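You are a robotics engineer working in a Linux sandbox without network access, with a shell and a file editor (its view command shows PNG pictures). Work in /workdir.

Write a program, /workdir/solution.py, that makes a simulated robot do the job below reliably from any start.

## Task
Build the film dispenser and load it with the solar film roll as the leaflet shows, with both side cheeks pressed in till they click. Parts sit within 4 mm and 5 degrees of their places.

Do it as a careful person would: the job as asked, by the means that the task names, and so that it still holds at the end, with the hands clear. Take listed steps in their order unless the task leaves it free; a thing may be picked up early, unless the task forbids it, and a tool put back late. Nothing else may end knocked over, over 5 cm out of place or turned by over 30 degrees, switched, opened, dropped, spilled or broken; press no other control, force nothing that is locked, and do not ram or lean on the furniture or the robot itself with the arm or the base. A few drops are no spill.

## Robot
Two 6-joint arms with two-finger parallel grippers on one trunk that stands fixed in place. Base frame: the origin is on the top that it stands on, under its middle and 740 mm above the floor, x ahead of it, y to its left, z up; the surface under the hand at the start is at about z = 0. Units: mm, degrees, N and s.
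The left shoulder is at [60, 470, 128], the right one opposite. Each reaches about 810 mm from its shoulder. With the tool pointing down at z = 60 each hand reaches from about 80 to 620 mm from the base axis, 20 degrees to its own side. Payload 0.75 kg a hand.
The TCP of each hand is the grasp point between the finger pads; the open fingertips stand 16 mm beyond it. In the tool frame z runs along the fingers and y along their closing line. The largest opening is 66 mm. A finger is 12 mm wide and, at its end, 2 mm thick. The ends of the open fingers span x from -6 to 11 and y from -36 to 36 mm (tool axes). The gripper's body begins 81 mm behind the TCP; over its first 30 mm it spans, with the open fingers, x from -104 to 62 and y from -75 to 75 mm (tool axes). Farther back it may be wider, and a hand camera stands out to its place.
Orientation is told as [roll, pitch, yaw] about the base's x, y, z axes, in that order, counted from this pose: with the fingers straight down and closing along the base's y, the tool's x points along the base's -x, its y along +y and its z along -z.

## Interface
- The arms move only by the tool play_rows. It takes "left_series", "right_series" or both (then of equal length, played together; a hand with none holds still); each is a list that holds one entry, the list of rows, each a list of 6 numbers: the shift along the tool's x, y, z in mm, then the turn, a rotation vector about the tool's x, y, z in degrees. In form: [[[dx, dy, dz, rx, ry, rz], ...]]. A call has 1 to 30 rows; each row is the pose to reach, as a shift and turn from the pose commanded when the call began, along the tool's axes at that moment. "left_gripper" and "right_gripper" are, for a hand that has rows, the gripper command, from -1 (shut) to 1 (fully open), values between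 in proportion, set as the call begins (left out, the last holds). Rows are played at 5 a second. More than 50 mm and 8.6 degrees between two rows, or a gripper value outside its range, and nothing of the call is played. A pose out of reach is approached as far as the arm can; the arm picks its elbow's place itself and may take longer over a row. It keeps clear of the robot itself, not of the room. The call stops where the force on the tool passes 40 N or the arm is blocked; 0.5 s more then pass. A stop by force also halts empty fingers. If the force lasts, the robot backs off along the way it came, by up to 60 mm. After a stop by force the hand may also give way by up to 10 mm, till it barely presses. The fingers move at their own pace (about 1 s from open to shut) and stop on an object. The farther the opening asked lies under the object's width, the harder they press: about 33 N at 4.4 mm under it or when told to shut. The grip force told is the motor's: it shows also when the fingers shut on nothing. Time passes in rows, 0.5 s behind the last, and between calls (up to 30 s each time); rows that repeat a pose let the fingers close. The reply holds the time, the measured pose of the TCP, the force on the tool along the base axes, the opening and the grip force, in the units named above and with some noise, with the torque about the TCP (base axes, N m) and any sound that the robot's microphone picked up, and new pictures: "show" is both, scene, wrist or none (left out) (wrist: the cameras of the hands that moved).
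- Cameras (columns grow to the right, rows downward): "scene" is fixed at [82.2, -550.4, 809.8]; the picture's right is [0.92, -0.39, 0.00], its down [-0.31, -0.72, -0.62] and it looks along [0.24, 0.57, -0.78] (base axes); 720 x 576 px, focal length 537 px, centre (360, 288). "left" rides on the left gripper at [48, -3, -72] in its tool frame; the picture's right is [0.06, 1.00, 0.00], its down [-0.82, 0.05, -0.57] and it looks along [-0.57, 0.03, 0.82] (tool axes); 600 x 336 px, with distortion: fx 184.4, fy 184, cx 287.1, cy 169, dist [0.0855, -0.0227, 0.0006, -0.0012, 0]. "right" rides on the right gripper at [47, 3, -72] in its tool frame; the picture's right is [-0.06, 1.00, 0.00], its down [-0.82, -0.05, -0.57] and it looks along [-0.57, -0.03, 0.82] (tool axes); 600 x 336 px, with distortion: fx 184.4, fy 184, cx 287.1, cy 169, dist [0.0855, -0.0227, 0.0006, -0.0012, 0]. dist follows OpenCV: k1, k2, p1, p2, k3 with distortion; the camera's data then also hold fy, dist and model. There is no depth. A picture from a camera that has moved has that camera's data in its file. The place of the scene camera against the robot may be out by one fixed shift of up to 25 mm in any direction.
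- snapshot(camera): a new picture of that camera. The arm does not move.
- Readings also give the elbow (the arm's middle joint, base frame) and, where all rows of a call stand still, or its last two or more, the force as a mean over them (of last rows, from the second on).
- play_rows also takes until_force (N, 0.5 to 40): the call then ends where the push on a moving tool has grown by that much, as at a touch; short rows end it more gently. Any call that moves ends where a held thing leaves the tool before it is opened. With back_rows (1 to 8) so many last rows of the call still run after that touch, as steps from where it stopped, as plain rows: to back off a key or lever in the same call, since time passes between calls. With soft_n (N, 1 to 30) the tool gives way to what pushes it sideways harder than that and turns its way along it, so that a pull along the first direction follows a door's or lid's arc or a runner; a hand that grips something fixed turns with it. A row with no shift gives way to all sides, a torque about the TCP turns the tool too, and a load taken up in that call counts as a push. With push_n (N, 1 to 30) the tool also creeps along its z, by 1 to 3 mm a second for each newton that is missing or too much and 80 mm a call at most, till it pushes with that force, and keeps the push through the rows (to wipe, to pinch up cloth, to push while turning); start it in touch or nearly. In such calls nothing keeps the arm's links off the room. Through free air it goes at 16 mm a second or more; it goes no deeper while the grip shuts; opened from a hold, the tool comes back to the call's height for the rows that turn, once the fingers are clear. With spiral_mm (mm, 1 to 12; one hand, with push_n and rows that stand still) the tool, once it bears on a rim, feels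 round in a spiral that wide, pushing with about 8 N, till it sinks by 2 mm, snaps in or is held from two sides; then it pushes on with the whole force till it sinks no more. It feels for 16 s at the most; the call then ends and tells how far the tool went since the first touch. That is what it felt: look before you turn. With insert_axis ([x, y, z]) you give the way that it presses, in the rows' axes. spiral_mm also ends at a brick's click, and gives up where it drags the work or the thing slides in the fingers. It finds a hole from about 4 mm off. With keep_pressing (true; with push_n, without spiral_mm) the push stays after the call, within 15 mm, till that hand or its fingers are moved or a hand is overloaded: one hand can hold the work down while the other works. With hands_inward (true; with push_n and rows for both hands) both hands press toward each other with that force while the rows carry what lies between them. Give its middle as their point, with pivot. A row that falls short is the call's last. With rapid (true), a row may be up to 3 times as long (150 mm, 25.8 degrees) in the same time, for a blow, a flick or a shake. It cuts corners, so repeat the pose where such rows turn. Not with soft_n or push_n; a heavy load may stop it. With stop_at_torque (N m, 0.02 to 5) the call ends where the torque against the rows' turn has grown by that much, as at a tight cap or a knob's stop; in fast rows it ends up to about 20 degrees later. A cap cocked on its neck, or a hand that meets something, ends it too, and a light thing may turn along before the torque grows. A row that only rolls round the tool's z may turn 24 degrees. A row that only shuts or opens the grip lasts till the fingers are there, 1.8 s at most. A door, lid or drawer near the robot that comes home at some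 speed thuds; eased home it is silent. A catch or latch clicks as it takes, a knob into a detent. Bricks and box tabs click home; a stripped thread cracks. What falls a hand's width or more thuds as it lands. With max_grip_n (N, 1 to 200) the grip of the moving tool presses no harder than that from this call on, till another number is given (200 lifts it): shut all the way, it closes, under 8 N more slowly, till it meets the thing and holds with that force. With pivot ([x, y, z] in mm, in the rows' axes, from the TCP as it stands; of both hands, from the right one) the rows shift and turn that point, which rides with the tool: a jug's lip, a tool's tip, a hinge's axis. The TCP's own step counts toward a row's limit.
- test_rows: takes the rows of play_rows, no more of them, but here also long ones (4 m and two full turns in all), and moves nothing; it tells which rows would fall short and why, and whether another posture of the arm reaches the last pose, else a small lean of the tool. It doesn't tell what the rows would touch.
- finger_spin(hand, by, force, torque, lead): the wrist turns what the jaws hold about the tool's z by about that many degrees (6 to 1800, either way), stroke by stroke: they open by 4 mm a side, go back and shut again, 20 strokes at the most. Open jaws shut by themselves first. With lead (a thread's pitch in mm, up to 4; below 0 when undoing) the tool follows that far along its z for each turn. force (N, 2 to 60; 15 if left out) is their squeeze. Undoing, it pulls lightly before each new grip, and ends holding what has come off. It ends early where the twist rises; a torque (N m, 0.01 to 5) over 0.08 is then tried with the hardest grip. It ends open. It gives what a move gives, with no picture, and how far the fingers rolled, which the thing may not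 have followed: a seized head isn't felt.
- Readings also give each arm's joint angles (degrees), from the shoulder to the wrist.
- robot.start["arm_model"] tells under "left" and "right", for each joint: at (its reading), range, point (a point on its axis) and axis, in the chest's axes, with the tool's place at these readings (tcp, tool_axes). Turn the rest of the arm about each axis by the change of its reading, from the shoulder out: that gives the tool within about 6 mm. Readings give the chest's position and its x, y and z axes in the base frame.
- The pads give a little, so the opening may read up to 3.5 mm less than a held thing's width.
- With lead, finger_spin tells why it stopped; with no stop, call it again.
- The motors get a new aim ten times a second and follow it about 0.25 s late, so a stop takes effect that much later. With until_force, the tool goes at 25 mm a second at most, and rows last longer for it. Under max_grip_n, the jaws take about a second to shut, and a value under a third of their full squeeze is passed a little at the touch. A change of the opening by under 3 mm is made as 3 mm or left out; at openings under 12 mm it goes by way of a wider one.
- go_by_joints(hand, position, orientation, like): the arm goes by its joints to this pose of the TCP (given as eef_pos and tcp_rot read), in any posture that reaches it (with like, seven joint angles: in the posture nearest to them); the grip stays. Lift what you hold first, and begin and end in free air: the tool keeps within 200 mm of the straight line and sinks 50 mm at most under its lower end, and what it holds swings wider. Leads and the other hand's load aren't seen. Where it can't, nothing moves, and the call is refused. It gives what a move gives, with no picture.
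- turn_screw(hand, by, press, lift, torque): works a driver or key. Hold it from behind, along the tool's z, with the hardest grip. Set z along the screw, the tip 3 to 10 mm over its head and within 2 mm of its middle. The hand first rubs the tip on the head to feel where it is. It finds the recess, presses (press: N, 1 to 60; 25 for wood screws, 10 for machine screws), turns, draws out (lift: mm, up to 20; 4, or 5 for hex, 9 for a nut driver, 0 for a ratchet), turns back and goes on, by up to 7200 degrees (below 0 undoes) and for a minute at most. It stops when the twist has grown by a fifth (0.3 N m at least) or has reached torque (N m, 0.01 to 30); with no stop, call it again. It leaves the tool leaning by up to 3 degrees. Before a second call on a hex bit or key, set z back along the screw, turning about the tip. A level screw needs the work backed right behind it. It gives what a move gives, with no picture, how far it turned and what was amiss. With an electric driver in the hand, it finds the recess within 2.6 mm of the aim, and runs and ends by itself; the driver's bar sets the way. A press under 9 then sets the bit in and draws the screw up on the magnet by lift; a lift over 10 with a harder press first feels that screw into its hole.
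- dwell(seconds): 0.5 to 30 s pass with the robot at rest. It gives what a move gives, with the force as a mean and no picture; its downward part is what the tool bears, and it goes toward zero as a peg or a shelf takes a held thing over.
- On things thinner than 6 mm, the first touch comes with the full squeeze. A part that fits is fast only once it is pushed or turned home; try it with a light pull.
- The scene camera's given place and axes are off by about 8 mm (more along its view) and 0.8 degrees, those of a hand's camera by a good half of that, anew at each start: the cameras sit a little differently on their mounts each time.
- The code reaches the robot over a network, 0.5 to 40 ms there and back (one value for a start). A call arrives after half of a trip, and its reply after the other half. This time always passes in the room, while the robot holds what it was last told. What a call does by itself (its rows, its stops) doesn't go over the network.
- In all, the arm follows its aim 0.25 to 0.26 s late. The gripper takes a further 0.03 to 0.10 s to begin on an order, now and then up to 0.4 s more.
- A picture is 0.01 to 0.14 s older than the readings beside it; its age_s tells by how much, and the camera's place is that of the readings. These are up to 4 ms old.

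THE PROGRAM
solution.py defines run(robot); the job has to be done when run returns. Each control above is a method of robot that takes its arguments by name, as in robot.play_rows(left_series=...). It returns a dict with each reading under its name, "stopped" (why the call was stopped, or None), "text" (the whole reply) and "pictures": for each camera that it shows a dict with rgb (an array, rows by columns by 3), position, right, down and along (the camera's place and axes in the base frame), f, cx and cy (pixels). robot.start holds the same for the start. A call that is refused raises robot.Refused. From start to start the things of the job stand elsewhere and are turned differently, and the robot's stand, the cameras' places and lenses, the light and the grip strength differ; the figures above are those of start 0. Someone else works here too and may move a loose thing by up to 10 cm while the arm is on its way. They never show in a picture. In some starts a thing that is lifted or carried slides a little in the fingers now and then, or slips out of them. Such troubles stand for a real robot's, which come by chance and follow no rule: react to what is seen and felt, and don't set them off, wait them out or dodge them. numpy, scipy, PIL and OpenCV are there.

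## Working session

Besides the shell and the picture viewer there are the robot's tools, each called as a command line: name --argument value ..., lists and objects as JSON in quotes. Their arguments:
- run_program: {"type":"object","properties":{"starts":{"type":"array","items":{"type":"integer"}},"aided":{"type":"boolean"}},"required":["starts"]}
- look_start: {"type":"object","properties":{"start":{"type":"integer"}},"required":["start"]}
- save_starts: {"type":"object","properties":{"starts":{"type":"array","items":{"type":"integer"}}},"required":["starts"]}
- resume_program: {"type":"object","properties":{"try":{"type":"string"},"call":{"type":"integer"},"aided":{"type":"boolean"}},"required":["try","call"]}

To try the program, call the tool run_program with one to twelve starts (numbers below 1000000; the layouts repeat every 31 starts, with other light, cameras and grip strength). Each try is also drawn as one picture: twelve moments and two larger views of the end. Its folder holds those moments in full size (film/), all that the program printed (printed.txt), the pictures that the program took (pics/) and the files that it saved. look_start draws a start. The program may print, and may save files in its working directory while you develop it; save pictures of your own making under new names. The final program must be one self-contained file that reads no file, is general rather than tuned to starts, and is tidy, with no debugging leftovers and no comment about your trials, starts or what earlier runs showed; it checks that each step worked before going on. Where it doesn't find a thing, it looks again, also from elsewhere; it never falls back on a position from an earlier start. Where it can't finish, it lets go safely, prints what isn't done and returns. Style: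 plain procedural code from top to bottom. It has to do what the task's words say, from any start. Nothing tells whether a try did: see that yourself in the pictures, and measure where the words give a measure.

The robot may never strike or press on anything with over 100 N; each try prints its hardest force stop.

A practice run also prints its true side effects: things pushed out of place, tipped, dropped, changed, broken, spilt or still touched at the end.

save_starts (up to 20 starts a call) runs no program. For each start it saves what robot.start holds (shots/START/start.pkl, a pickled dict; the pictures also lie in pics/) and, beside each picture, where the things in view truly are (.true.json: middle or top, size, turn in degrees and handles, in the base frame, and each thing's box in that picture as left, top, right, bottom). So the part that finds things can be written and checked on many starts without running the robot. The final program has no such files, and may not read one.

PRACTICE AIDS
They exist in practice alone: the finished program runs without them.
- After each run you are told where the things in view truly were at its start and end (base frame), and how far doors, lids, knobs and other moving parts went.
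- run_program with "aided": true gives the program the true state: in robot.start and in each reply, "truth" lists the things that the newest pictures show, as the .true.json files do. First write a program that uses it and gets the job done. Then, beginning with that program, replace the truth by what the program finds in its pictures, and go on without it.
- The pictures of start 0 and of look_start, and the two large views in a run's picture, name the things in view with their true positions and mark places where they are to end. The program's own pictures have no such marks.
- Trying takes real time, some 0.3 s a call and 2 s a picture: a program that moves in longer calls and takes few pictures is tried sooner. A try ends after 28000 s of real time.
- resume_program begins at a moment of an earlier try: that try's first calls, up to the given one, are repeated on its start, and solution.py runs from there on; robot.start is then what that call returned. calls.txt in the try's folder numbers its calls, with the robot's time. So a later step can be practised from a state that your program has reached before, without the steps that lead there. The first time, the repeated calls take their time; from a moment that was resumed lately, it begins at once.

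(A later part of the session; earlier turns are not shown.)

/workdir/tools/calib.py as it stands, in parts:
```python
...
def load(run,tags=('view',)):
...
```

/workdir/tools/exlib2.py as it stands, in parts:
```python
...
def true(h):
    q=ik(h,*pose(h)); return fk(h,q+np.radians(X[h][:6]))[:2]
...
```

```bash
cd /workdir; cat tools/kin.py; cat tools/vis.py
```

```text
import numpy as np
from scipy.spatial.transform import Rotation as Rot
R0=np.diag([-1.,1,-1])
def rpy(a): return Rot.from_euler('xyz',a,degrees=True).as_matrix()@R0
def rx(a): c,s=np.cos(a),np.sin(a); return np.array([[1,0,0],[0,c,-s],[0,s,c]])
def ry(a): c,s=np.cos(a),np.sin(a); return np.array([[c,0,s],[0,1,0],[-s,0,c]])
def rz(a): c,s=np.cos(a),np.sin(a); return np.array([[c,-s,0],[s,c,0],[0,0,1]])
C=np.array([[0,0,1.],[0,1,0],[-1,0,0]])
SH={'left':np.array([60,470,128.]),'right':np.array([60,-470,128.])}
LT=199.7
def fk(h,q):
    A=rz(q[0]); B=A@ry(q[1]); e=SH[h]+B@[60,0,300]; D=B@ry(q[2]-np.pi/2); w=e+D[:,0]*300
    E=D@rx(q[3]); F=E@ry(q[4]); G=F@rx(q[5]); p=w+G[:,0]*LT
    ax=np.array([[0,0,1.],A[:,1],A[:,1],D[:,0],E[:,1],F[:,0]]); pt=np.array([SH[h],SH[h],e,w,w,w])
    J=np.vstack([np.cross(ax,p-pt).T,ax.T])
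    return p,G@C,J,e,w
def ik(h,p,R):
    w=p-R[:,2]*LT-SH[h]; q0=np.arctan2(w[1],w[0]); r=np.hypot(w[0],w[1]); d=np.hypot(r,w[2]); L=np.hypot(60,300)
    el=np.arctan2(w[2],r)+np.arccos(np.clip((L*L+d*d-9e4)/(2*L*d),-1,1))
    q1=np.arctan2(300,60)-el
    f=np.arctan2(-(w[2]-L*np.sin(el)),r-L*np.cos(el)); q2=f-q1+np.pi/2
    M=(rz(q0)@ry(f)).T@R@C.T
    q4=np.arccos(M[0,0]); q3=np.arctan2(M[1,0],-M[2,0]); q5=np.arctan2(M[0,1],M[0,2])
    return np.array([q0,q1,q2,q3,q4,q5])
def qread(h,r):
    j=np.radians(r[h+'_joint angles']); s=-1 if h=='left' else 1
    return np.array([s*j[0],j[1],j[3],s*j[4],j[5],s*j[6]])
import numpy as np, cv2
from scipy.spatial import ConvexHull
from scipy.spatial.transform import Rotation as Rot

def frame(p=(0,0,0),R=np.eye(3)):
    T=np.eye(4); T[:3,:3]=R; T[:3,3]=p; return T
def turn(v): return Rot.from_rotvec(v,degrees=True).as_matrix()
def step(x): return frame(x[:3],turn(x[3:]))
def unstep(T): return np.r_[T[:3,3],Rot.from_matrix(T[:3,:3]).as_rotvec(degrees=True)]
inv=np.linalg.inv
def apply(T,P): return np.asarray(P)@T[:3,:3].T+T[:3,3]

def solid(points,material,smooth=False):
    P=np.array(points,float); hull=ConvexHull(P); eq=np.round(hull.equations,5)+0.0
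    planes=np.unique(eq,axis=0); edges=[]; ends=[]
    for i,tri in enumerate(hull.simplices):
        for k,j in enumerate(hull.neighbors[i]):
            if j>i and eq[i,:3]@eq[j,:3]<0.9999:
                a,b=np.delete(tri,k)
                if np.ptp(P[:,2])<.3 and max(eq[i,2],eq[j,2])<.9: continue
                edges.append([P[a],P[b],eq[i,:3],eq[j,:3]]); ends.append((a,b))
    return dict(planes=planes,edges=np.array(edges),material=material,points=P,ends=np.array(ends))
def box(x,y,z,m): return solid([(a,b,c) for a in x for b in y for c in z],m)
def rod(x,r,m,n=24):
    t=np.arange(n)*2*np.pi/n
    return solid([(a,r*np.cos(k),r*np.sin(k)) for a in x for k in t],m)
def model(solids):
    return dict(planes=np.vstack([s['planes'] for s in solids]),first=np.cumsum([0]+[len(s['planes']) for s in solids])[:-1],
                material=np.array([s['material'] for s in solids]),edges=np.vstack([s['edges'] for s in solids]),
                owner=np.concatenate([[i]*len(s['edges']) for i,s in enumerate(solids)]),points=np.vstack([s['points'] for s in solids]),
                ends=np.vstack([s['ends']+k for s,k in zip(solids,np.cumsum([0]+[len(s['points']) for s in solids]))]))
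def cast(m,T,rays):
    """T: model in camera frame; rays z=1. depth, solid index"""
    Ti=inv(T); d=(rays@Ti[:3,:3].T).astype('f4')@m['planes'][:,:3].T.astype('f4'); h=(m['planes'][:,:3]@Ti[:3,3]+m['planes'][:,3]).astype('f4')
    t=-h/np.where(np.abs(d)<1e-9,1e-9,d)
    near=np.maximum.reduceat(np.where(d<0,t,-1e9),m['first'],axis=1); far=np.minimum.reduceat(np.where(d>=0,t,1e9),m['first'],axis=1)
    near=np.where((near<far)&(far>0),near,np.inf); k=near.argmin(1)
    return near[np.arange(len(k)),k],k

TABLE,GREY,RIM,YELLOW,BLUE,TEAL,WHITE,BLACK,STEEL,FINGER,WELL,WOOD=range(12)
def sig(x): return 0.5+0.5*np.tanh(x)
def table_colour(a,b,l):
    k=(l>60)&(l<240)
    h=cv2.GaussianBlur(np.histogram2d(a[k],b[k],bins=80,range=[[-.5,.3],[-.45,.35]])[0],(0,0),1.5)
    i,j=np.nonzero((h==cv2.dilate(h,np.ones((5,5))))&(h>0.04*h.max()))
    A,B=i*.01-.495,j*.01-.445
    n=np.argmax(np.log(h[i,j])-((A+B+.16)/.05)**2/2-((A-B)/.25)**2/2)
    k&=np.hypot(a-A[n],b-B[n])<.035
    return np.median(a[k]),np.median(b[k]),np.median(l[k])
def view(pic):
    v={k:pic[k] for k in ('f','cx','cy')}; v['fy']=pic.get('fy',pic['f']); v['dist']=np.array(pic.get('dist',np.zeros(5)),float)
    R=np.array([pic['right'],pic['down'],pic['along']],float).T; u,_,w=np.linalg.svd(R)
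    v['told']=frame(pic['position'],u@w); v['rgb']=pic['rgb']
    im=cv2.GaussianBlur(pic['rgb'].astype('f4'),(0,0),0.7); v['im']=im
    a=np.log((im[...,0]+8)/(im[...,1]+8)); b=np.log((im[...,2]+8)/(im[...,1]+8)); l=im[...,1]+8
    a0,b0,l0=v['table']=table_colour(a,b,l)
    v['abl']=np.dstack([a-a0,b-b0,np.log(l/l0)]).astype('f4')
    return v
def likeness(abl,m):
    a,b,l=abl[...,0],abl[...,1],abl[...,2]
    neutral=sig((a+b-.11)/.05)*sig((.33-b)/.06)*sig((.17-a+b)/.06)*sig((a+.06)/.05)
    if m==TABLE: return sig((.11-a-b)/.05)*sig((.17-abs(a-b))/.05)
    if m in (GREY,RIM,WELL): return neutral*sig((.5-l)/.1)
    if m==YELLOW: return sig((-b-.1-.8*np.maximum(a,.15))/.1)
    if m==BLUE: return sig((b-.32)/.07)
    if m==TEAL: return sig((-a+.03)/.05)*sig((b-.07)/.03)*sig((.36-b)/.05)
    if m in (WHITE,STEEL): return neutral*sig((l+.3)/.25)
    if m in (BLACK,FINGER): return sig((-l-.55)/.15)*sig((.33-b)/.06)*sig((a+.15)/.06)
def project(v,P):
    z=np.maximum(P[...,2],1e-3); x,y=P[...,0]/z,P[...,1]/z; r=x*x+y*y; k1,k2,p1,p2,k3=v['dist']; rr=np.minimum(r,3.8)
    g=1+rr*(k1+rr*(k2+rr*k3))
    return np.stack([v['f']*(x*g+2*p1*x*y+p2*(r+2*x*x))+v['cx'],v['fy']*(y*g+p1*(r+2*y*y)+2*p2*x*y)+v['cy']],-1)
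def rays(v,uv):
    uv=np.asarray(uv,float); goal=(uv-[v['cx'],v['cy']])/[v['f'],v['fy']]; r=np.concatenate([goal,np.ones_like(goal[...,:1])],-1)
    for _ in range(6): r[...,:2]+=(uv-project(v,r))/[v['f'],v['fy']]*.9
    return r
def inside(v,uv,m=2):
    h,w=v['rgb'].shape[:2]; return (uv[...,0]>m)&(uv[...,0]<w-1-m)&(uv[...,1]>m)&(uv[...,1]<h-1-m)
def sample(im,uv):
    return cv2.remap(im,uv[...,0].astype('f4'),uv[...,1].astype('f4'),cv2.INTER_LINEAR,borderMode=cv2.BORDER_REPLICATE)

def outline(v,m,T,others=(),gap=4.0):
    """visible edge points of model m at pose T (camera frame)"""
    E=m['edges']; eye=inv(T)[:3,3]; f1=((eye-E[:,0])*E[:,2]).sum(1)>0; f2=((eye-E[:,0])*E[:,3]).sum(1)>0
    own=m['material'][m['owner']]
    keep=np.nonzero((f1!=f2)|(f1&f2&((own==RIM)|(own==YELLOW))&((E[:,2]*E[:,3]).sum(1)<.9)))[0]
    A,B=apply(T,E[keep,0]),apply(T,E[keep,1])
    n=np.clip(np.linalg.norm(A-B,axis=1)*v['f']/np.maximum((A[:,2]+B[:,2])/2,60)/gap,1,80).astype(int)
    e=np.repeat(keep,n); s=np.concatenate([(np.arange(k)+.5)/k for k in n]) if len(n) else np.zeros(0)
    D=E[e,1]-E[e,0]; P=E[e,0]+D*s[:,None]; Pc=apply(T,P); uv=project(v,Pc)
    ok=(Pc[:,2]>15)&inside(v,uv,4)&(np.hypot(Pc[:,0],Pc[:,1])<1.9*Pc[:,2]); e,D,P,Pc,uv,s=e[ok],D[ok],P[ok],Pc[ok],uv[ok],s[ok]
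    if not len(e): return None
    t=project(v,apply(T,P+D/np.linalg.norm(D,axis=1)[:,None]*.2))-uv; t/=np.linalg.norm(t,axis=1)[:,None]+1e-12; nrm=np.c_[-t[:,1],t[:,0]]
    side=[]
    for sg in (-1,1):
        r=rays(v,uv+nrm*sg*.25); z,k=cast(m,T,r); mat=np.where(np.isfinite(z),m['material'][k],-1); k=np.where(np.isfinite(z),k,-1)
        side.append((z,mat,k))
    (z0,m0,k0),(z1,m1,k1)=side; mine=m['owner'][e]; mat=m['material'][mine]
    flip=k1==mine; nrm[flip]*=-1; out=np.where(flip,m0,m1)
    ok=((k0==mine)|(k1==mine))&(out!=mat)&(np.minimum(z0,z1)>Pc[:,2]-4)
    r=rays(v,uv+nrm*2.5); z,k=cast(m,T,r); ok&=~(np.isfinite(z)&(m['material'][k]==mat))
    for mo,To in others:
        for sg in (-3,3): ok&=cast(mo,To,rays(v,uv+nrm*sg))[0]>Pc[:,2]
    if 'mask' in v: ok&=sample(v['mask'],uv[None])[0]<.5
    ok&=~((mat==GREY)&(out>=0))&(mat!=WELL)&~((mat==RIM)&(out==YELLOW))
    return dict(P=P[ok],uv=uv[ok],n=nrm[ok],mat=mat[ok],out=out[ok],edge=e[ok],s=s[ok])
def match(v,o,reach):
    """offset along the normal of the best edge for each outline point, and its quality"""
    s=np.arange(-reach-3,reach+3.01,.5); n=o['n']; t=np.c_[-n[:,1],n[:,0]]
    pts=o['uv'][:,None]+n[:,None]*s[:,None]
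    rgb=sum(sample(v['im'],pts+k*t[:,None]) for k in (-1,0,1))/3; abl=sum(sample(v['abl'],pts+k*t[:,None]) for k in (-1,0,1))/3
    d=rgb[:,2:]-rgb[:,:-2]; w=4; q=np.zeros((len(n),len(s)-2*w-2)); 
    for m in np.unique(o['mat']):
        k=o['mat']==m; L=likeness(abl[k],m); rim=(m==RIM)&(o['out'][k]>=0)
        q[k]=L[:,1:-2*w-1]*(1-L[:,2*w+1:-1])
        if m==RIM: q[k]=np.where(rim[:,None],L[:,1:-2*w-1]*np.clip((abl[k,2:-2*w,2]-abl[k,2*w:-2,2])/.2,0,1),q[k])
    d=d[:,w-1:d.shape[1]-w+1]; ss=s[w+1:-w-1]
    c=rgb[:,2*w+1:-1]-rgb[:,1:-2*w-1]
    grey=(o['mat']==GREY)|((o['mat']==RIM)&(o['out']<0))
    axis=np.where(grey[:,None,None],np.array([-.5,1,-.5]),c/(np.linalg.norm(c,axis=2,keepdims=True)+1e-6))
    g0,g1,g2=[(d[:,i:d.shape[1]-2+i]*axis).sum(2) for i in range(3)]
    peak=(g1>=g0)&(g1>g2)&(g1>np.where(grey,1,2.5)[:,None])&inside(v,pts[:,w+1:-w-1])
    score=q*peak*np.exp(-.5*(ss/reach)**2)*np.sqrt(np.maximum(g1,0)/(np.maximum(g1,0)+20)); j=score.argmax(1); i=np.arange(len(j))
    a,b,c=g0[i,j],g1[i,j],g2[i,j]
    return ss[j]+.25*np.clip((a-c)/np.minimum(a-2*b+c,-1e-6),-1,1),(q*peak)[i,j]
def jacobian(v,T,o):
    uv=project(v,apply(T,o['P']))
    return np.stack([((project(v,apply(T@step(np.eye(6)[k]*.01),o['P']))-uv)*o['n']).sum(1)/.01 for k in range(6)],1)
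def fit(v,m,T,others=(),reaches=(16,10,6,4,3,3),sigma=(30,30,30,8,8,8)):
    T0=T; W=np.diag(1/np.array(sigma,float)**2)
    for reach in reaches:
        o=outline(v,m,T,others)
        if o is None or len(o['P'])<8: return T,None
        r,q=match(v,o,reach); J=jacobian(v,T,o); x=np.zeros(6); x0=unstep(inv(T0)@T)
        for c in (reach,reach/2,reach/4,reach/4):
            w=(q>.25)*q/(1+((r-J@x)/max(c,.7))**2)**2*.25
            H=J.T@(J*w[:,None]); x=np.linalg.solve(H+W,J.T@(w*r)-W@x0)
        T=T@step(x)
    o.update(r=r-J@x,q=q,good=(q>.25)&(abs(r-J@x)<1),H=H,hit=o['uv']+o['n']*r[:,None],J=J)
    return T,o
def draw(v,os,sc=2):
    im=cv2.resize(v['rgb'][...,::-1],None,fx=sc,fy=sc,interpolation=cv2.INTER_CUBIC)
    for o in os:
        if o is None: continue
        for i,u in enumerate(o['uv']):
            cv2.circle(im,tuple(np.round(((u+.5)*sc-.5)*16).astype(int)),12,(0,255,0) if 'good' in o and o['good'][i] else (0,0,255),-1,cv2.LINE_AA,4)
    return im
def mosaic(ims,cols,f):
    ims=list(ims)
    while len(ims)%cols: ims.append(np.zeros_like(ims[0]))
    cv2.imwrite(f,np.vstack([np.hstack(ims[i:i+cols]) for i in range(0,len(ims),cols)]))
```

```bash
cd /workdir; cat tools/exlib.py tools/x1.py tools/exlib2.py; cat tools/calib.py tools/cams.py tools/cheekfit.py tools/show.py
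```

```text
import numpy as np, pickle, time
from scipy.spatial.transform import Rotation as Rot
R0=np.diag([-1.,1,-1])
def rpy(a): return Rot.from_euler('xyz',a,degrees=True).as_matrix()@R0
class S: cmd={}
LOG=[]
def note(r,tag=''):
    S.r=r; LOG.append((tag,r,dict(S.cmd))); return r
def pose(h): return np.array(S.r[h+'_eef_pos']), rpy(S.r[h+'_tcp_rot'])
def rows_to(h,p,R,step=40,astep=7):
    p0,Rc=S.cmd[h]
    d=Rc.T@(np.array(p)-p0); w=Rot.from_matrix(Rc.T@R).as_rotvec(degrees=True)
    n=int(max(1,np.ceil(np.linalg.norm(d)/step),np.ceil(np.linalg.norm(w)/astep)))
    return [list(map(float,np.r_[d,w]*(i+1)/n)) for i in range(n)]
def play(h,rows,tag,**kw):
    r=S.robot.play_rows(**{h+'_series':[rows]},**kw)
    p0,Rc=S.cmd[h]; x=np.array(rows[-1])
    S.cmd[h]=(p0+Rc@x[:3],Rc@Rot.from_rotvec(x[3:],degrees=True).as_matrix())
    return note(r,tag)
def move(h,p,R,show='none',tag='',hold=2,step=40,quiet=False,**kw):
    rows=rows_to(h,p,R,step)
    while len(rows)+hold>30:
        play(h,rows[:25],'part'); rows=rows_to(h,p,R,step)
    rows+= [rows[-1]]*hold
    r=play(h,rows,tag,show=show,**kw)
    q,Q=pose(h)
    if not quiet or r['stopped']: print(tag,h,'t',r['time'],'err',np.round(q-p,1),np.round(Rot.from_matrix(Q@R.T).as_rotvec(degrees=True),1),'F',r[h+'_wrist_force'],'w',r[h+'_gripper_width'],'stop',r['stopped'])
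    return r
def joints(h,p,a,tag='j'):
    r=S.robot.go_by_joints(hand=h,position=[float(x) for x in p],orientation=[float(x) for x in a])
    S.cmd[h]=(np.array(p,float),rpy(a)); return note(r,tag)
def begin(robot):
    S.robot=robot; S.r=robot.start
    for h in ('left','right'): S.cmd[h]=pose(h)
    note(robot.start,'start')
def save(n='log.pkl'): pickle.dump(LOG,open(n,'wb'))
X={'left': [-0.6, 0.78, -1.16, 2.32, 1.71, 2.35, -5.54, 1.97, 4.74, -0.38, -0.3, 0.1], 'right': [0.85, -0.88, 1.94, -0.9, -3.2, 2.11, -1.32, -0.56, 6.62, -0.08, -0.82, 0.09]}
def band(h,q):
    _,_,_,e,w=fk(h,q); u=np.array([np.cos(q[0]),np.sin(q[0]),0]); g1=(w-SH[h])@u/400; g2=(w-e)@u/300
    hi=np.array([.11,.22-.34*g1,-.04*g2,.14,.18,.2]); lo=np.array([-.11,.3-1.93*g1,-.93*g2,-.14,-.18,-.2])
    return np.radians(hi+lo)/2,np.radians(hi-lo)/2*.86
def true(h):
    q=ik(h,*pose(h)); return fk(h,q+np.radians(X[h][:6]))[:2]
def go(h,p,R,tag='',show='none',step=30,joint=False,push=0,**kw):
    q0=ik(h,*pose(h)); off=np.radians(X[h][:6]); q1=ik(h,np.array(p,float),R)-off; p0,R0_=true(h)
    w=Rot.from_matrix(R0_.T@R).as_rotvec()
    n=int(max(1,np.ceil(np.linalg.norm(p-p0)/step),np.ceil(np.degrees(np.abs(q1-q0).sum() if joint else np.linalg.norm(w))/6.5)))
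    Q=[q0+(q1-q0)*(i+1)/n if joint else ik(h,p0+(p-p0)*(i+1)/n,R0_@Rot.from_rotvec(w*(i+1)/n).as_matrix())-off for i in range(n)]
    lag=ik(h,*S.cmd[h])-q0; prev=q0; P=[]
    for q in Q:
        mid,half=band(h,q); lag=np.clip(lag+np.clip((q-prev)*8,-.1,.1),mid-half,mid+half) if len(P) or not push else lag; prev=q; P.append(fk(h,q+lag)[:2])
    P+=[P[-1]]*2
    while P:
        pc,Rc=S.cmd[h]; rows=[list(map(float,np.r_[Rc.T@(a-pc),Rot.from_matrix(Rc.T@b).as_rotvec(degrees=True)])) for a,b in P[:30]]; P=P[30:]
        r=play(h,rows,tag,show='none' if P else show,**kw)
    a,b=true(h)
    print(tag,h,'t',r['time'],'err',np.round(a-p,1),np.round(Rot.from_matrix(b@R.T).as_rotvec(degrees=True),1),'F',r.get(h+'_mean force'),'w',r[h+'_gripper_width'],r[h+'_finger_force'],'stop',r['stopped'],[l for l in r['text'].split('\n') if 'sound' in l or 'heard' in l])
    return r
def grip(h,w,show='none',tag='grip',**kw):
    r=play(h,[[0]*6]*5,tag,show=show,**{h+'_gripper':w/33-1},**kw); print(tag,r[h+'_gripper_width'],r[h+'_finger_force'],r['stopped'])
def push(h,d,tag='push',show='none'):
    pc,Rc=S.cmd[h]; x=list(map(float,np.r_[Rc.T@np.array(d,float),0,0,0])); r=play(h,[x]*3,tag,show=show)
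    print(tag,np.round(true(h)[0],1),'F',r.get(h+'_mean force'),r['stopped'],[l for l in r['text'].split('\n') if not l.startswith(('left','right','chest','time'))])
def snap(h,tag):
    r=S.robot.snapshot(camera=h); note({**S.r,**r},tag)
def begin2(robot):
    begin(robot)
    for h in SH:
        q=ik(h,*pose(h)); S.cmd[h]=fk(h,q+band(h,q)[0])[:2]
import sys,pickle; sys.path.insert(0,'tools')
from vis import *
np.set_printoptions(precision=2,suppress=True,linewidth=180)
def load(run,tags=('view',)):
    L=pickle.load(open(f'runs/{run}/log.pkl','rb')); V=[]
    for t,r,*c in L:
        if t in tags:
            for h,p in r['pictures'].items():
                if h!='scene': v=view(p); v['hand']=h; v['r']=r; v['run']=run; V.append(v)
    for h in ('left','right'):
        s=[v['abl'][...,2] for v in V if v['hand']==h]
        if s:
            m=cv2.dilate((np.percentile(s,80,axis=0)<-.55).astype('f4'),np.ones((11,11)))
            for v in V:
                if v['hand']==h: v['mask']=m
    return V,L[0][1]['truth']
def bundle(V,build,par,key,sig,rounds=4,reaches=(4,3)):
    names=list(par)
    for it in range(rounds):
        m=build(par); dP=[(build({**par,n:par[n]+.01})['points']-m['points'])/.01 for n in names]
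        H=np.diag([1/sig.get(n,5)**2 for n in names]); g=np.zeros(len(names)); tot=[]
        for v in V:
            v[key],o=fit(v,m,v[key],v.get('others',()),reaches=reaches); v['o']=o
            if o is None or o['good'].sum()<40: continue
            T=v[key]; e=m['ends'][o['edge']]; uv=project(v,apply(T,o['P']))
            K=np.stack([((project(v,apply(T,o['P']+.01*(d[e[:,0]]*(1-o['s'][:,None])+d[e[:,1]]*o['s'][:,None])))-uv)*o['n']).sum(1)/.01 for d in dP],1)
            w=(o['q']>.25)*o['q']/(1+(o['r']/1.2)**2)**2; J=o['J']
            A=J.T@(J*w[:,None])+np.eye(6)*1e-3; Bm=J.T@(K*w[:,None])
            H+=K.T@(K*w[:,None])-Bm.T@np.linalg.solve(A,Bm); g+=K.T@(w*o['r'])-Bm.T@np.linalg.solve(A,J.T@(w*o['r'])); tot.append((o['good'].mean(),o['r'][o['good']].std()))
        x=np.linalg.solve(H,g)
        for n,d in zip(names,x): par[n]+=d*1.2
        print(len(tot),np.mean(tot,0),{n:round(float(p),2) for n,p in par.items()})
    print('sd',np.sqrt(np.diag(np.linalg.inv(H))))
    return par
def base_model(p):
    S=[box((-150,150),(-p['W'],p['W']),(0,p['t']),GREY),box((-p['sl'],p['sl']),(p['s0'],p['s1']),(p['t'],p['t']+.2),YELLOW)]
    for s in (-1,1):
        c=s*p['cx']; y=lambda a,b:(p['cy']+a,p['cy']+b)
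        for k in (-1,1):
            x=(c+k*p['wi'],c+k*p['wo'])
            S+=[solid([(c+k*a,b,z) for a,z in ((5.5,p['t']),(5.5,p['ze']),(p['wi'],p['zt']-.1),(p['wo'],p['zt']-.1),(p['wo'],p['t'])) for b in y(-p['ll'],p['ll'])],GREY),box(x,y(-p['ll'],p['ll']),(p['zt']-.1,p['zt']),RIM)]
            x=(c-p['we'],c+p['we'])
            S+=[box(x,y(k*p['li'],k*p['lo']),(p['t'],p['ze']-.1),GREY),box(x,y(k*p['li'],k*p['lo']),(p['ze']-.1,p['ze']),RIM)]
    return model(S)
if __name__=='__main__':
    par=dict(W=92.5,t=6,sl=115,s0=-92,s1=-75,cx=130,cy=5,wi=8,wo=12,zt=23,ll=76,we=12,li=76,lo=82,ze=19); V=[]
    for run in ('006_start1','006_start12','006_start21'):
        W,tr=load(run); b=tr[0]; B=frame(b['centre'][:2]+[0],turn([0,0,b['yaw']])); m=base_model(par)
        for v in W[:14]+W[22:]:
            v['B']=B; v['T'],o=fit(v,m,inv(v['told'])@B,reaches=(30,20,14,10,6,4)); V.append(v)
    bundle(V,base_model,par,'T',{},rounds=6)
    print([(int(v['o']['good'].sum()),round(v['o']['good'].mean(),1).item()) for v in V if v['o']])
    mosaic([draw(v,[v['o']],1.5) for v in V[:3]+V[14:17]],2,'view/c.png')
    pickle.dump([{k:v[k] for k in ('T','B','told','hand','run','o')}|{'r':{k:x for k,x in v['r'].items() if k!='pictures'}} for v in V],open('view/basefit.pkl','wb'))
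import sys,pickle; sys.path.insert(0,'tools')
from calib import *
from kin import fk,ik,rpy
from scipy.optimize import least_squares
F=pickle.load(open('view/basefit.pkl','rb'))
def cam(h,r,told,x):
    p,R=np.array(r[h+'_eef_pos']),rpy(r[h+'_tcp_rot']); q=ik(h,p,R)
    return frame(*fk(h,q+np.radians(x[:6]))[:2])@step(x[6:12])@inv(frame(*fk(h,q)[:2]))@told
def calibrate(run,h):
    W=[v for v in F if v['run']==run and v['hand']==h and v['o']['good'].mean()>.7]
    f=lambda x:np.r_[np.ravel([unstep(inv(cam(h,v['r'],v['told'],x))@v['B']@inv(v['T']))*[1,1,1,4,4,4] for v in W]),x/[2,2,2,2,2,2,4,4,4,.5,.5,.5]]
    return least_squares(f,np.zeros(12),loss='soft_l1').x
def calibrated(run,tags=('view',)):
    V,tr=load(run,tags); X={h:calibrate(run,h) for h in {v['hand'] for v in V}}
    for v in V: v['C']=cam(v['hand'],v['r'],v['told'],X[v['hand']])
    return V,tr,X
def rect(v,T,xs,ys):
    X,Y=np.meshgrid(xs,ys); P=apply(inv(v['C'])@T,np.dstack([X,Y,X*0])); uv=project(v,P); im=sample(v['rgb'][...,::-1].copy(),uv); im[~inside(v,uv)]=0; return im
if __name__=='__main__':
    ims=[]
    for run in ('006_start1','006_start12'):
        V,tr,X=calibrated(run); c=[t['centre'] for t in tr if t['name']=='side cheek']
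        for v in V[14:22]:
            k=min(c,key=lambda k:abs(k[1]-v['C'][1,3])); dy=v['C'][1,3]-k[1]
            if abs(dy)<70: continue
            im=rect(v,frame([k[0],k[1]+5*np.sign(dy),9],turn([90,0,0])),np.arange(-90,90,.2),np.arange(130,-5,-.2))
            for x in range(-80,90,10): cv2.line(im,((x+90)*5,0),((x+90)*5,700),(255,255,255) if x==0 else (90,90,90))
            for z in range(0,130,10): cv2.line(im,(0,(130-z)*5),(900,(130-z)*5),(255,255,255) if z%50==0 else (90,90,90))
            ims.append((abs(dy),im))
    ims.sort(key=lambda x:-x[0]); print([i[0] for i in ims]); mosaic([i[1] for i in ims[:4]],2,'view/c.png')
import sys; sys.path.insert(0,'tools')
from cams import *
def cheek_model(p):
    S=[]; t=p['t']; c=p['ch']
    def slab(pts,s): S.append(solid([(x,s*y,z) for y,z in pts for x in (-t,t)],BLUE))
    slab([(-75,0),(75,0),(75,p['nb']),(-75,p['nb'])],1)
    a=p['n1']-p['nw']
    slab([(-a,20),(a,20),(a,p['z1']),(p['tw'],p['z2']),(-p['tw'],p['z2']),(-a,p['z1'])],1)
    slab([(-p['tw'],40),(p['tw'],40),(p['tw'],p['sb']),(-p['tw'],p['sb'])],1)
    tooth=lambda a,b,z0,z1,c,d:[(a,z0),(b,z0),(b,z1-p['cv']),(b-d,z1),(a+c,z1),(a,z1-p['cv'])]
    for s in (-1,1):
        slab(tooth(p['n1']+p['nw'],p['n2']-p['nw'],20,p['lt'],c,c),s); slab(tooth(p['n2']+p['nw'],75,20,p['lt'],c,p['co']),s); slab(tooth(p['sw'],p['tw'],70,p['top'],c,p['co']),s)
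    return model(S)
if __name__=='__main__':
    par=dict(t=5,ch=2.5,co=2.5,cv=3,nb=28,n1=22,n2=61,nw=4.5,z1=42,z2=48,tw=13.5,sb=84,lt=46,sw=4.5,top=120); W=[]; m=cheek_model(par)
    stand=model([box((-11,11),(-81,81),(-9,13),WOOD)])
    for run in ('006_start1','006_start12','006_start21','004_start1'):
        if run[2]=='4':
            V,tr=load(run,('cheek','roll','slot')); X=calibrate('006_start1','right'); V=[v for v in V if v['hand']=='right']
            for v in V: v['C']=cam('right',v['r'],v['told'],X); v['mask']=W[0]['mask']
            V=V[4:]
        else: V,tr,X=calibrated(run); V=V[14:22]
        c=[frame(t['centre'][:2]+[9],turn([0,0,-90])) for t in tr if t['name']=='side cheek']
        for v in V:
            for i in (0,1):
                w=dict(v); Ci=inv(v['C']); w['others']=[(m,Ci@c[1-i]),(stand,Ci@c[0]),(stand,Ci@c[1])]; w['T0']=Ci@c[i]
                w['T'],o=fit(w,m,w['T0'],w['others'],reaches=(8,5,3),sigma=(3,3,3,1,1,1)); W.append(w)
    import calib
    calib.fit=lambda v,m,T,others,reaches:fit(v,m,v['T0'],others,(6,4,3),sigma=(3,3,3,1,1,1))
    bundle(W,cheek_model,par,'T',{'top':.01},rounds=5)
    print(np.mean([unstep(inv(v['T0'])@v['T']) for v in W],0))
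    mosaic([draw(W[i],[W[i]['o'],W[i+1]['o']],1.6) for i in (len(W)-10,len(W)-8,16,20)],2,'view/c.png')
import sys,pickle; sys.path.insert(0,'tools')
from vis import *
run,cols,sc=sys.argv[1],int(sys.argv[2]),float(sys.argv[3])
L=pickle.load(open(f'runs/{run}/log.pkl','rb'))
V=[(x[0],h,p['rgb']) for x in L for h,p in x[1]['pictures'].items() if h!='scene']
if len(sys.argv)==4: print([(i,v[0],v[1][0]) for i,v in enumerate(V)]); sys.exit()
ims=[]
for i in map(int,sys.argv[4:]):
    im=cv2.resize((255*(V[i][2][::-1,::-1,::-1]/255.)**.8).astype('uint8'),None,fx=sc,fy=sc,interpolation=cv2.INTER_CUBIC); cv2.putText(im,f'{i} {V[i][0]} {V[i][1]}',(5,15),0,.5,(0,0,255)); ims.append(im)
mosaic(ims,cols,'view/c.png')
```

View /workdir/start0/pics/000_scene.png

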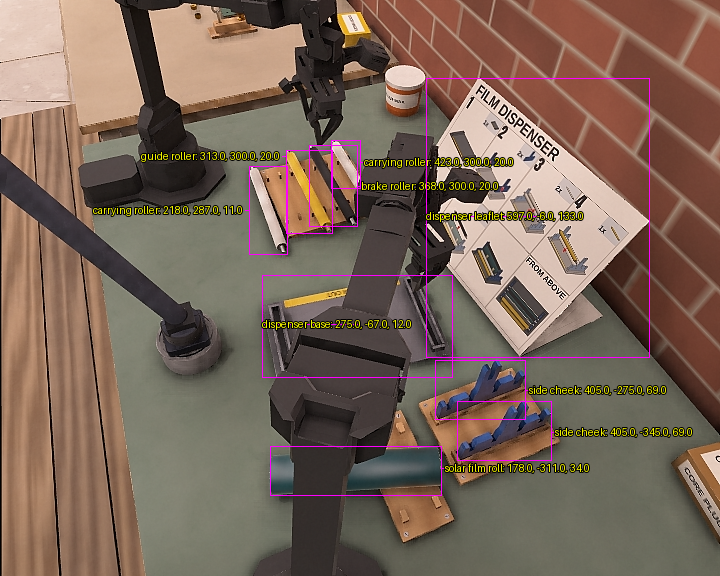

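```bash
cd /workdir; ls runs/008_start1 runs/008_start1/film shots/1 shots/1/pics; cat shots/1/pics/*scene.true.json | head -c 2500; python3 tools/show.py 008_start1; cat tools/tab.py
```

```text
runs/008_start1:
calls.txt
film
film.png
log.pkl
pics
printed.txt
solution.py

runs/008_start1/film:
00_0s.png
01_6s.png
02_12s.png
03_30s.png
04_37s.png
05_42s.png
06_47s.png
07_53s.png
08_59s.png
09_71s.png
10_77s.png
11_81s.png

shots/1:
pics
start.pkl

shots/1/pics:
000_left.json
000_left.png
000_left.true.json
000_right.json
000_right.png
000_right.true.json
000_scene.json
000_scene.png
000_scene.true.json
{"time_s": 0.0, "things": [{"name": "dispenser base", "centre": [369.0, -68.0, 12.0], "size": [300.0, 185.0, 23.0], "yaw": -86.0, "tilt": 0, "foot_top_z": [0.0, 23.0], "box": [271, 266, 461, 389]}, {"name": "carrying roller", "centre": [151.0, 168.0, 11.0], "size": [276.0, 22.0, 22.0], "yaw": -116.0, "tilt": 22, "foot_top_z": [-3.0, 25.0], "box": [172, 266, 207, 384]}, {"name": "guide roller", "centre": [363.0, 250.0, 20.0], "size": [276.0, 22.0, 22.0], "yaw": -90.0, "tilt": 3, "foot_top_z": [8.0, 32.0], "box": [209, 199, 299, 277]}, {"name": "brake roller", "centre": [418.0, 250.0, 20.0], "size": [276.0, 22.0, 22.0], "yaw": -90.0, "tilt": 3, "foot_top_z": [8.0, 32.0], "box": [231, 187, 320, 262]}, {"name": "carrying roller", "centre": [581.0, 291.0, 11.0], "size": [276.0, 22.0, 22.0], "yaw": -104.0, "tilt": 22, "foot_top_z": [-3.0, 25.0], "box": [291, 142, 354, 221]}, {"name": "solar film roll", "centre": [295.0, -380.0, 36.0], "size": [238.0, 54.0, 54.0], "yaw": -90.0, "tilt": 0, "foot_top_z": [9.0, 63.0], "box": [436, 435, 539, 535]}, {"name": "side cheek", "centre": [455.0, -325.0, 69.0], "size": [10.0, 150.0, 120.0], "yaw": -90.0, "tilt": 0, "foot_top_z": [9.0, 129.0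], "box": [474, 349, 540, 420]}, {"name": "side cheek", "centre": [455.0, -395.0, 69.0], "size": [10.0, 150.0, 120.0], "yaw": -90.0, "tilt": 0, "foot_top_z": [9.0, 129.0], "box": [507, 377, 573, 448]}, {"name": "dispenser leaflet", "centre": [667.0, -77.0, 133.0], "size": [420.0, 193.0, 265.0], "yaw": -88.0, "tilt": 0, "foot_top_z": [0.0, 265.0], "box": [381, 87, 618, 345]}]}import json,pickle
for s in range(31):
    th={}
    t=json.load(open(f'shots/{s}/pics/000_scene.true.json'))['things']
    d=pickle.load(open(f'shots/{s}/start.pkl','rb'))
    print(s,'cam',d['pictures']['scene']['position'],d['pictures']['scene']['f'],'L',d['left_eef_pos'],'R',d['right_eef_pos'], d['arm_model']['left']['point'][1], d['chest position'])
    for x in t: print('     ',x['name'][:18].ljust(18),x['centre'],x['size'],x['yaw'],x['tilt'],x['foot_top_z'])Traceback (most recent call last):
  File "/workdir/tools/show.py", line 3, in <module>
    run,cols,sc=sys.argv[1],int(sys.argv[2]),float(sys.argv[3])
                                ~~~~~~~~^^^
IndexError: list index out of range
```

```bash
cd /workdir; cat > tools/tab2.py <<'E'
import json,pickle,glob
def truth(s):
    out=[]
    for f in sorted(glob.glob(f'shots/{s}/pics/*.true.json')):
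        for x in json.load(open(f))['things']:
            if not any(x['name']==y['name'] and x['centre']==y['centre'] for y in out): out.append(x)
    return out
if __name__=='__main__':
  N={'dispenser base':'B','carrying roller':'W','guide roller':'Y','brake roller':'K','solar film roll':'F','side cheek':'C','dispenser leaflet':'L'}
  for s in range(31):
    t=truth(s); o=[]
    for n,k in N.items():
        for x in t:
            if x['name']==n: c=x['centre']; o.append(f"{k}{c[0]:.0f},{c[1]:.0f}"+(f",z{c[2]:.0f}" if k in 'WYKF' else '')+(f"@{x['yaw']:.0f}" if x['yaw']!=-90 else ''))
    print(s,' '.join(o))
E
python3 tools/tab2.py; python3 tools/show.py 008_start1 1 1
```

```text
0 B275,-67@173 W218,287,z11@-92 W423,300,z20 Y313,300,z20 K368,300,z20 F178,-311,z34@160 C405,-275 C405,-345 L597,-6@-85
1 B369,-68@-86 W151,168,z11@-116 W581,291,z11@-104 Y363,250,z20 K418,250,z20 F295,-380,z36 C455,-325 C455,-395 L667,-77@-88
2 B334,-65@20 W146,220,z11@-58 W473,250,z20 Y363,250,z20 K418,250,z20 F295,-380,z36 C455,-325 C455,-395 L654,-83@-88
3 B210,1@88 W208,350,z20 W373,350,z20 Y263,350,z20 K445,310,z11@-91 F121,-264,z34@7 C355,-225 C355,-295 L575,15@-91
4 B374,-94@-96 W154,234,z11@99 W473,250,z20 Y363,250,z20 K418,250,z20 F512,-472,z27@-9 C455,-325 C455,-395 L635,12@-79
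5 B363,-103@-84 W184,156,z11@93 W547,282,z11@101 Y363,250,z20 K418,250,z20 F126,-153,z27@108 C455,-325 C455,-395 L664,-104@-92
6 B412,-75@-86 W193,128,z11@-76 W522,305,z16@71 Y363,250,z20 K418,250,z20 F197,-350,z33@175 C455,-325 C455,-395 L648,-110@-91
7 B297,-133@161 W258,200,z20 W423,200,z20 Y313,200,z20 K368,200,z20 F245,-430,z36 C405,-375 C405,-445 L609,-128@-94
8 B331,-12@-93 W113,101,z11@-93 W471,116,z11@85 Y313,300,z20 K500,301,z17@0 F40,-211,z27@-81 C405,-275 C405,-345 L621,2@-89
9 B305,-125@3 W91,190,z11@-93 W551,275,z11@91 Y307,3,z11@179 K368,200,z20 F245,-430,z36 C405,-375 C405,-445 L608,-101@-86
10 B328,-116@172 W104,244,z11@-113 W528,222,z11@-89 Y363,250,z20 K418,250,z20 F199,-334,z33@167 C455,-325 C455,-395 L664,33@-91
11 B234,-96@173 W100,174,z11@-84 W423,200,z20 Y313,200,z20 K368,200,z20 F301,-284,z27@8 C405,-375 C405,-445 L555,-55@-91
12 B260,-44@-163 W108,220,z11@150 W552,391,z11 Y313,300,z20 K368,300,z20 F425,-446,z27@-6 C405,-275 C405,-345 L590,17@-84
13 B246,-91@-60 W97,263,z16@144 W373,250,z20 Y263,250,z20 K318,250,z20 F365,-512,z27@177 C355,-325 C355,-395 L555,-67@-87
14 B241,-30@87 W258,300,z20 W523,336,z16@-134 Y314,398,z20@-93 K368,300,z20 F172,-314,z34@-24 C405,-275 C405,-345 L589,-16@-84
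15 B298,-184@-7 W172,144,z11@-78 W491,260,z11@-86 Y313,200,z20 K368,200,z20 F245,-430,z36 C405,-375 C405,-445 L612,-121
16 B321,-77@-76 W54,219,z11@78 W423,250,z20 Y313,250,z20 K368,250,z20 F163,-346,z33@-7 C405,-325 C405,-395 L593,-87@-88
17 B269,-50@-170 W308,250,z20 W473,250,z20 Y103,200,z11@127 K418,250,z20 F266,-350,z36@-5 C455,-325 C456,-395 L638,-25@-80
18 B309,-25@-176 W175,219,z11@-118 W473,250,z20 Y363,250,z20 K418,250,z20 F202,-346,z33@172 C455,-325 C455,-395 L630,-67@-93
19 B250,-70@4 W147,229,z11@110 W474,224,z11@90 Y313,250,z20 K368,250,z20 F340,-531,z27@4 C405,-325 C405,-395 L616,-36@-92
20 B338,-128@-86 W71,222,z11@74 W423,200,z20 Y174,-164,z11@94 K368,200,z20 F245,-430,z36 C405,-375 C405,-445 L595,-57@-83
21 B255,-68@11 W120,231,z11@-91 W423,300,z20 Y487,142,z11@-92 K368,300,z20 F151,-294,z33@-41 C405,-275 C405,-345 L614,-36@-91
22 B256,-196@-173 W129,153,z11@99 W423,200,z20 Y313,200,z20 K368,200,z20 F292,-586,z27@179 C405,-375 C405,-445 L606,-159@-86
23 B308,116@-85 W12,200,z11@-40 W487,508,z11@95 Y263,450,z20 K318,450,z20 F195,-180,z36 C355,-125 C355,-195 L557,139@-91
24 B402,-114@108 W308,250,z20 W473,250,z20 Y363,250,z20 K126,146,z11@110 F115,-302,z27@-19 C455,-325 C455,-395 L661,-137@-91
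25 B317,-20 W156,283,z16@-13 W462,218,z11@82 Y148,79,z11@-71 K368,300,z20 F152,-192,z27@-179 C405,-275 C405,-345 L618,-22@-87
26 B326,-50@4 W61,205,z11@48 W493,352,z11@105 Y313,300,z20 K368,300,z20 F432,-439,z27@7 C405,-275 C405,-345 L613,-25
27 B327,-70@34 W158,247,z11@62 W564,284,z16@-131 Y363,250,z20 K418,250,z20 F295,-380,z36 C455,-325 C455,-395 L656,-83@-86
28 B351,-106@-88 W308,250,z20 W532,282,z16@-63 Y185,287,z11@-105 K418,250,z20 F153,-265,z27@35 C455,-325 C455,-395 L667,-87@-91
29 B322,-70@-87 W180,265,z11@87 W473,250,z20 Y492,-60,z11@-95 K418,250,z20 F295,-380,z36 C455,-325 C455,-395 L663,-48@-89
30 B443,-27@90 W265,377,z11@85 W508,277,z11@88 Y363,350,z20 K418,350,z20 F221,-280,z34@18 C455,-225 C455,-295 L663,21@-86
[(0, 'start', 'r'), (1, 'start', 'l'), (2, 'above', 'r'), (3, 'above', 'r'), (4, 'down', 'r'), (5, 'grip', 'r'), (6, 'lift', 'r'), (7, 'lift', 'r'), (8, 'show', 'r'), (9, 'obs', 'l'), (10, 'obs', 'l'), (11, 'obs', 'l'), (12, 'obs', 'l'), (13, 'obs', 'l'), (14, 'show', 'r'), (15, 'obs', 'l'), (16, 'show', 'r'), (17, 'obs', 'l'), (18, 'show', 'r'), (19, 'obs', 'l'), (20, 'show', 'r'), (21, 'obs', 'l'), (22, 'over', 'r'), (23, 'obs', 'l'), (24, 'over', 'r'), (25, 'obs', 'l'), (26, 'in', 'r'), (27, 'obs', 'l'), (28, 'in', 'r'), (29, 'obs', 'l')]
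```

View /workdir/runs/008_start1/film.png

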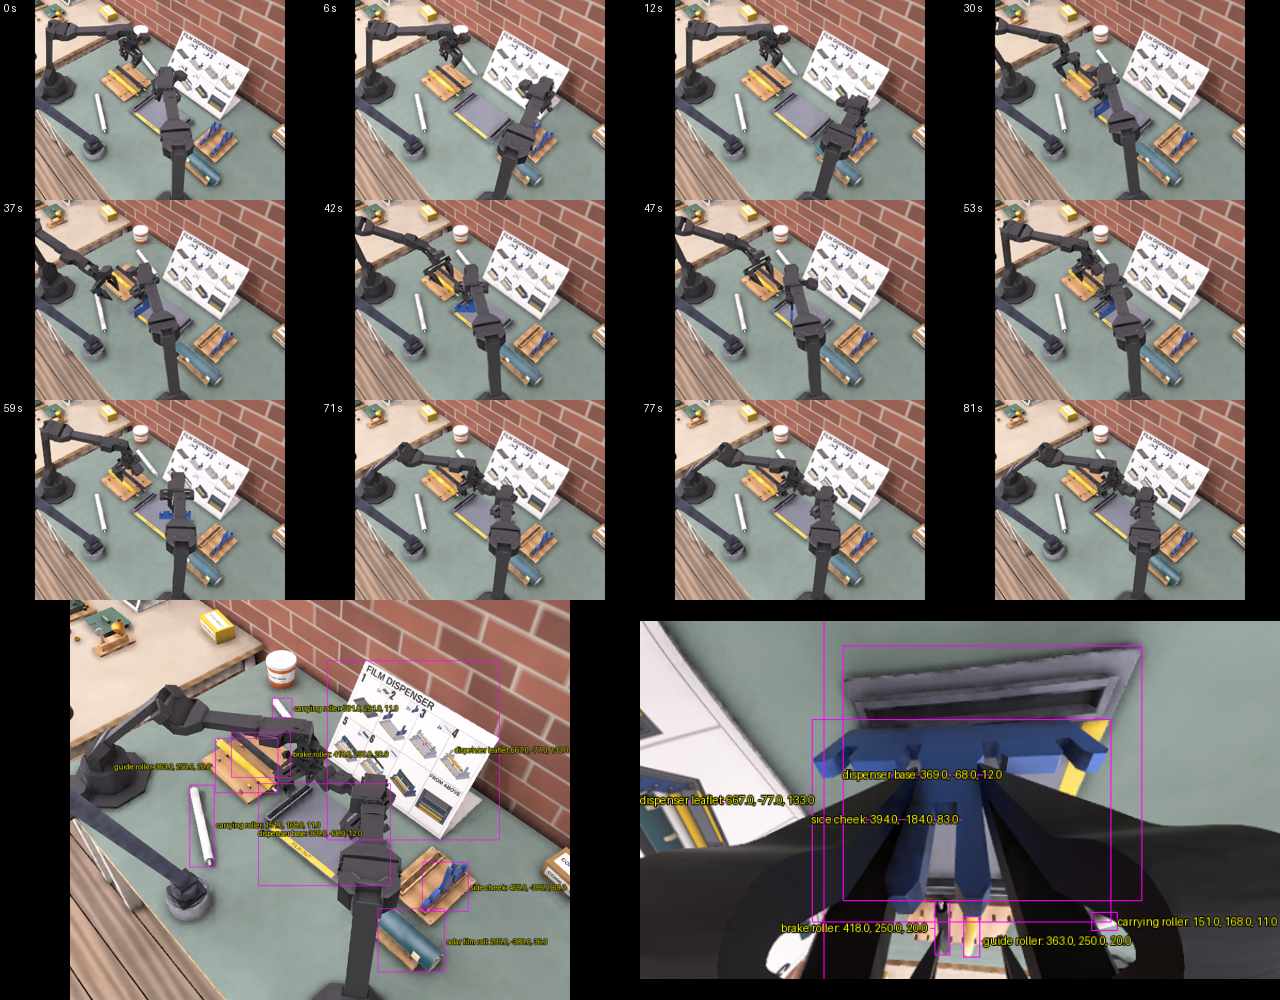

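```bash
cd /workdir
python3 tools/show.py 006_start1 1 1; python3 tools/show.py 004_start1 1 1; python3 - <<'E'
import pickle
L=pickle.load(open('runs/006_start1/log.pkl','rb'))
r=L[5][1]
print(r['text']); 
for h,p in r['pictures'].items(): print({k:v for k,v in p.items() if k!='rgb'})
print([ (x[0],x[1]['left_gripper_width'],x[1]['right_gripper_width']) for x in L[-12:]])
print(L[0][1]['arm_model'])
E
```

```text
[(0, 'start', 'r'), (1, 'start', 'l'), (2, 'view', 'r'), (3, 'view', 'r'), (4, 'view', 'r'), (5, 'view', 'r'), (6, 'view', 'r'), (7, 'view', 'r'), (8, 'view', 'r'), (9, 'view', 'r'), (10, 'view', 'r'), (11, 'view', 'r'), (12, 'view', 'r'), (13, 'view', 'r'), (14, 'view', 'r'), (15, 'view', 'r'), (16, 'view', 'r'), (17, 'view', 'r'), (18, 'view', 'r'), (19, 'view', 'r'), (20, 'view', 'r'), (21, 'view', 'r'), (22, 'view', 'r'), (23, 'view', 'r'), (24, 'finger', 'r'), (25, 'finger', 'r'), (26, 'finger', 'r'), (27, 'finger', 'r'), (28, 'finger', 'r'), (29, 'finger', 'r'), (30, 'finger', 'r'), (31, 'finger', 'r'), (32, 'view', 'l'), (33, 'view', 'l'), (34, 'view', 'l'), (35, 'view', 'l'), (36, 'view', 'l'), (37, 'view', 'l'), (38, 'view', 'l'), (39, 'view', 'l'), (40, 'view', 'l'), (41, 'view', 'l'), (42, 'view', 'l'), (43, 'view', 'l'), (44, 'view', 'l'), (45, 'view', 'l'), (46, 'finger', 'l'), (47, 'finger', 'l'), (48, 'finger', 'l'), (49, 'finger', 'l'), (50, 'finger', 'l'), (51, 'finger', 'l'), (52, 'finger', 'l')]
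[(0, 'start', 'r'), (1, 'start', 'l'), (2, 'a', 'l'), (3, 'leaflet', 'r'), (4, 'leaflet2', 'r'), (5, 'leaflet3', 'r'), (6, 'base', 'r'), (7, 'slot', 'r'), (8, 'slot', 'r'), (9, 'slot', 'r'), (10, 'slot', 'r'), (11, 'cheek', 'r'), (12, 'cheek', 'r'), (13, 'cheek', 'r'), (14, 'cheek', 'r'), (15, 'roll', 'r'), (16, 'rollers', 'l'), (17, 'rollers', 'l'), (18, 'slot', 'l')]
time: 9.6
left_eef_pos: [250.5, 449.2, 246.7]
left_tcp_rot: [-0.1, 0.7, -0.3]
left_wrist_force: [2.2, 0.0, 1.5]
left_mean force: [2.95, -0.78, 1.27]
left_wrist_torque: [-0.06, -0.03, 0.0]
left_gripper_width: 65.9
left_finger_force: 0.0
left_joint angles: [6.1, -31.1, 0.0, 115.2, 0.2, 96.7, 5.8]
left_elbow: [-44.0, 481.1, 415.9]
right_eef_pos: [446.4, -148.4, 154.7]
right_tcp_rot: [3.4, -16.9, 154.2]
right_wrist_force: [11.6, 8.4, 1.9]
right_mean force: [10.81, 7.47, 1.42]
right_wrist_torque: [-0.07, 0.18, 0.06]
right_gripper_width: 65.9
right_finger_force: 0.0
right_joint angles: [34.7, 40.8, 0.0, 43.6, 13.5, 106.6, -117.5]
right_elbow: [257.7, -333.1, 316.1]
right joints allow a turn about the tool's z of: [290.0, -50.0]
chest position: [0.0, 0.1, 128.2]
chest axes: [[1.0, 0.0, 0.0], [0.0, 1.0, 0.0], [0.0, 0.0, 1.0]]
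{'position': array([ 507. , -175.7,  209.7]), 'right': array([-0.4677, -0.8808,  0.074 ]), 'down': array([-0.5179,  0.3411,  0.7845]), 'along': array([-0.7163,  0.3286, -0.6157]), 'f': 184.4, 'cx': 287.1, 'cy': 169.0, 'fy': 184.0, 'dist': array([ 0.0855, -0.0227,  0.0006, -0.0012,  0.    ]), 'model': 'radial', 'age_s': 0.042}
[('j', 65.9, 65.9), ('view', 65.9, 65.9), ('j', 65.9, 65.9), ('view', 65.9, 65.9), ('j', 65.9, 65.9), ('finger', 65.9, 65.9), ('finger', 52.9, 65.9), ('finger', 40.0, 65.9), ('finger', 25.9, 65.9), ('finger', 20.0, 65.9), ('finger', 10.0, 65.9), ('finger', 0.0, 65.9)]
{'left': {'at': [42.8, 15.44, 0.0, 72.81, 0.06, 92.75, 42.5], 'range': [[-175.0, 175.0], [-104.0, 70.0], [0.0, 0.0], [2.0, 178.0], [-175.0, 175.0], [-105.0, 126.0], [-175.0, 175.0]], 'point': [[60.0, 470.0, -48.0], [60.0, 470.0, 0.0], [60.0, 470.0, 0.0], [160.7, 376.7, 273.4], [307.4, 240.9, 279.5], [380.7, 173.0, 282.5], [379.3, 174.1, 177.8]], 'axis': [[0.0, 0.0, -1.0], [0.6795, 0.7337, 0.0], [0.0, 0.0, 0.0], [0.6795, 0.7337, 0.0], [-0.7333, 0.6792, -0.0305], [0.6795, 0.7337, -0.001], [0.0136, -0.0112, 0.9998]], 'slides': [False, False, False, False, False, False, False], 'tcp': [378.1, 175.2, 82.8], 'tool_axes': [[-0.9999, 0.0044, 0.0128], [0.0046, 0.9999, 0.0111], [-0.0128, 0.0112, -0.9999]]}, 'right': {'at': [51.48, 13.47, 0.0, 75.55, 0.08, 91.93, 51.1], 'range': [[-175.0, 175.0], [-104.0, 70.0], [0.0, 0.0], [2.0, 178.0], [-175.0, 175.0], [-105.0, 126.0], [-175.0, 175.0]], 'point': [[60.0, -470.0, -48.0], [60.0, -470.0, 0.0], [60.0, -470.0, 0.0], [139.6, -370.0, 277.9], [264.1, -213.6, 281.4], [326.4, -135.3, 283.1], [325.2, -136.6, 178.3]], 'axis': [[0.0, 0.0, 1.0], [-0.7824, 0.6227, 0.0], [0.0, 0.0, 0.0], [-0.7824, 0.6227, 0.0], [0.6226, 0.7823, 0.0172], [-0.7825, 0.6227, 0.0014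], [-0.0113, -0.012, -0.9999]], 'slides': [False, False, False, False, False, False, False], 'tcp': [324.2, -137.7, 83.4], 'tool_axes': [[-0.9999, -0.0059, 0.0106], [-0.006, 0.9999, -0.012], [-0.0105, -0.012, -0.9999]]}}
```

```bash
cd /workdir; python3 tools/show.py 006_start1 2 1 24 25 27 30; cp view/c.png view/d.png; python3 tools/show.py 008_start1 2 1 9 11 15 21
```

```text
(no output)
```

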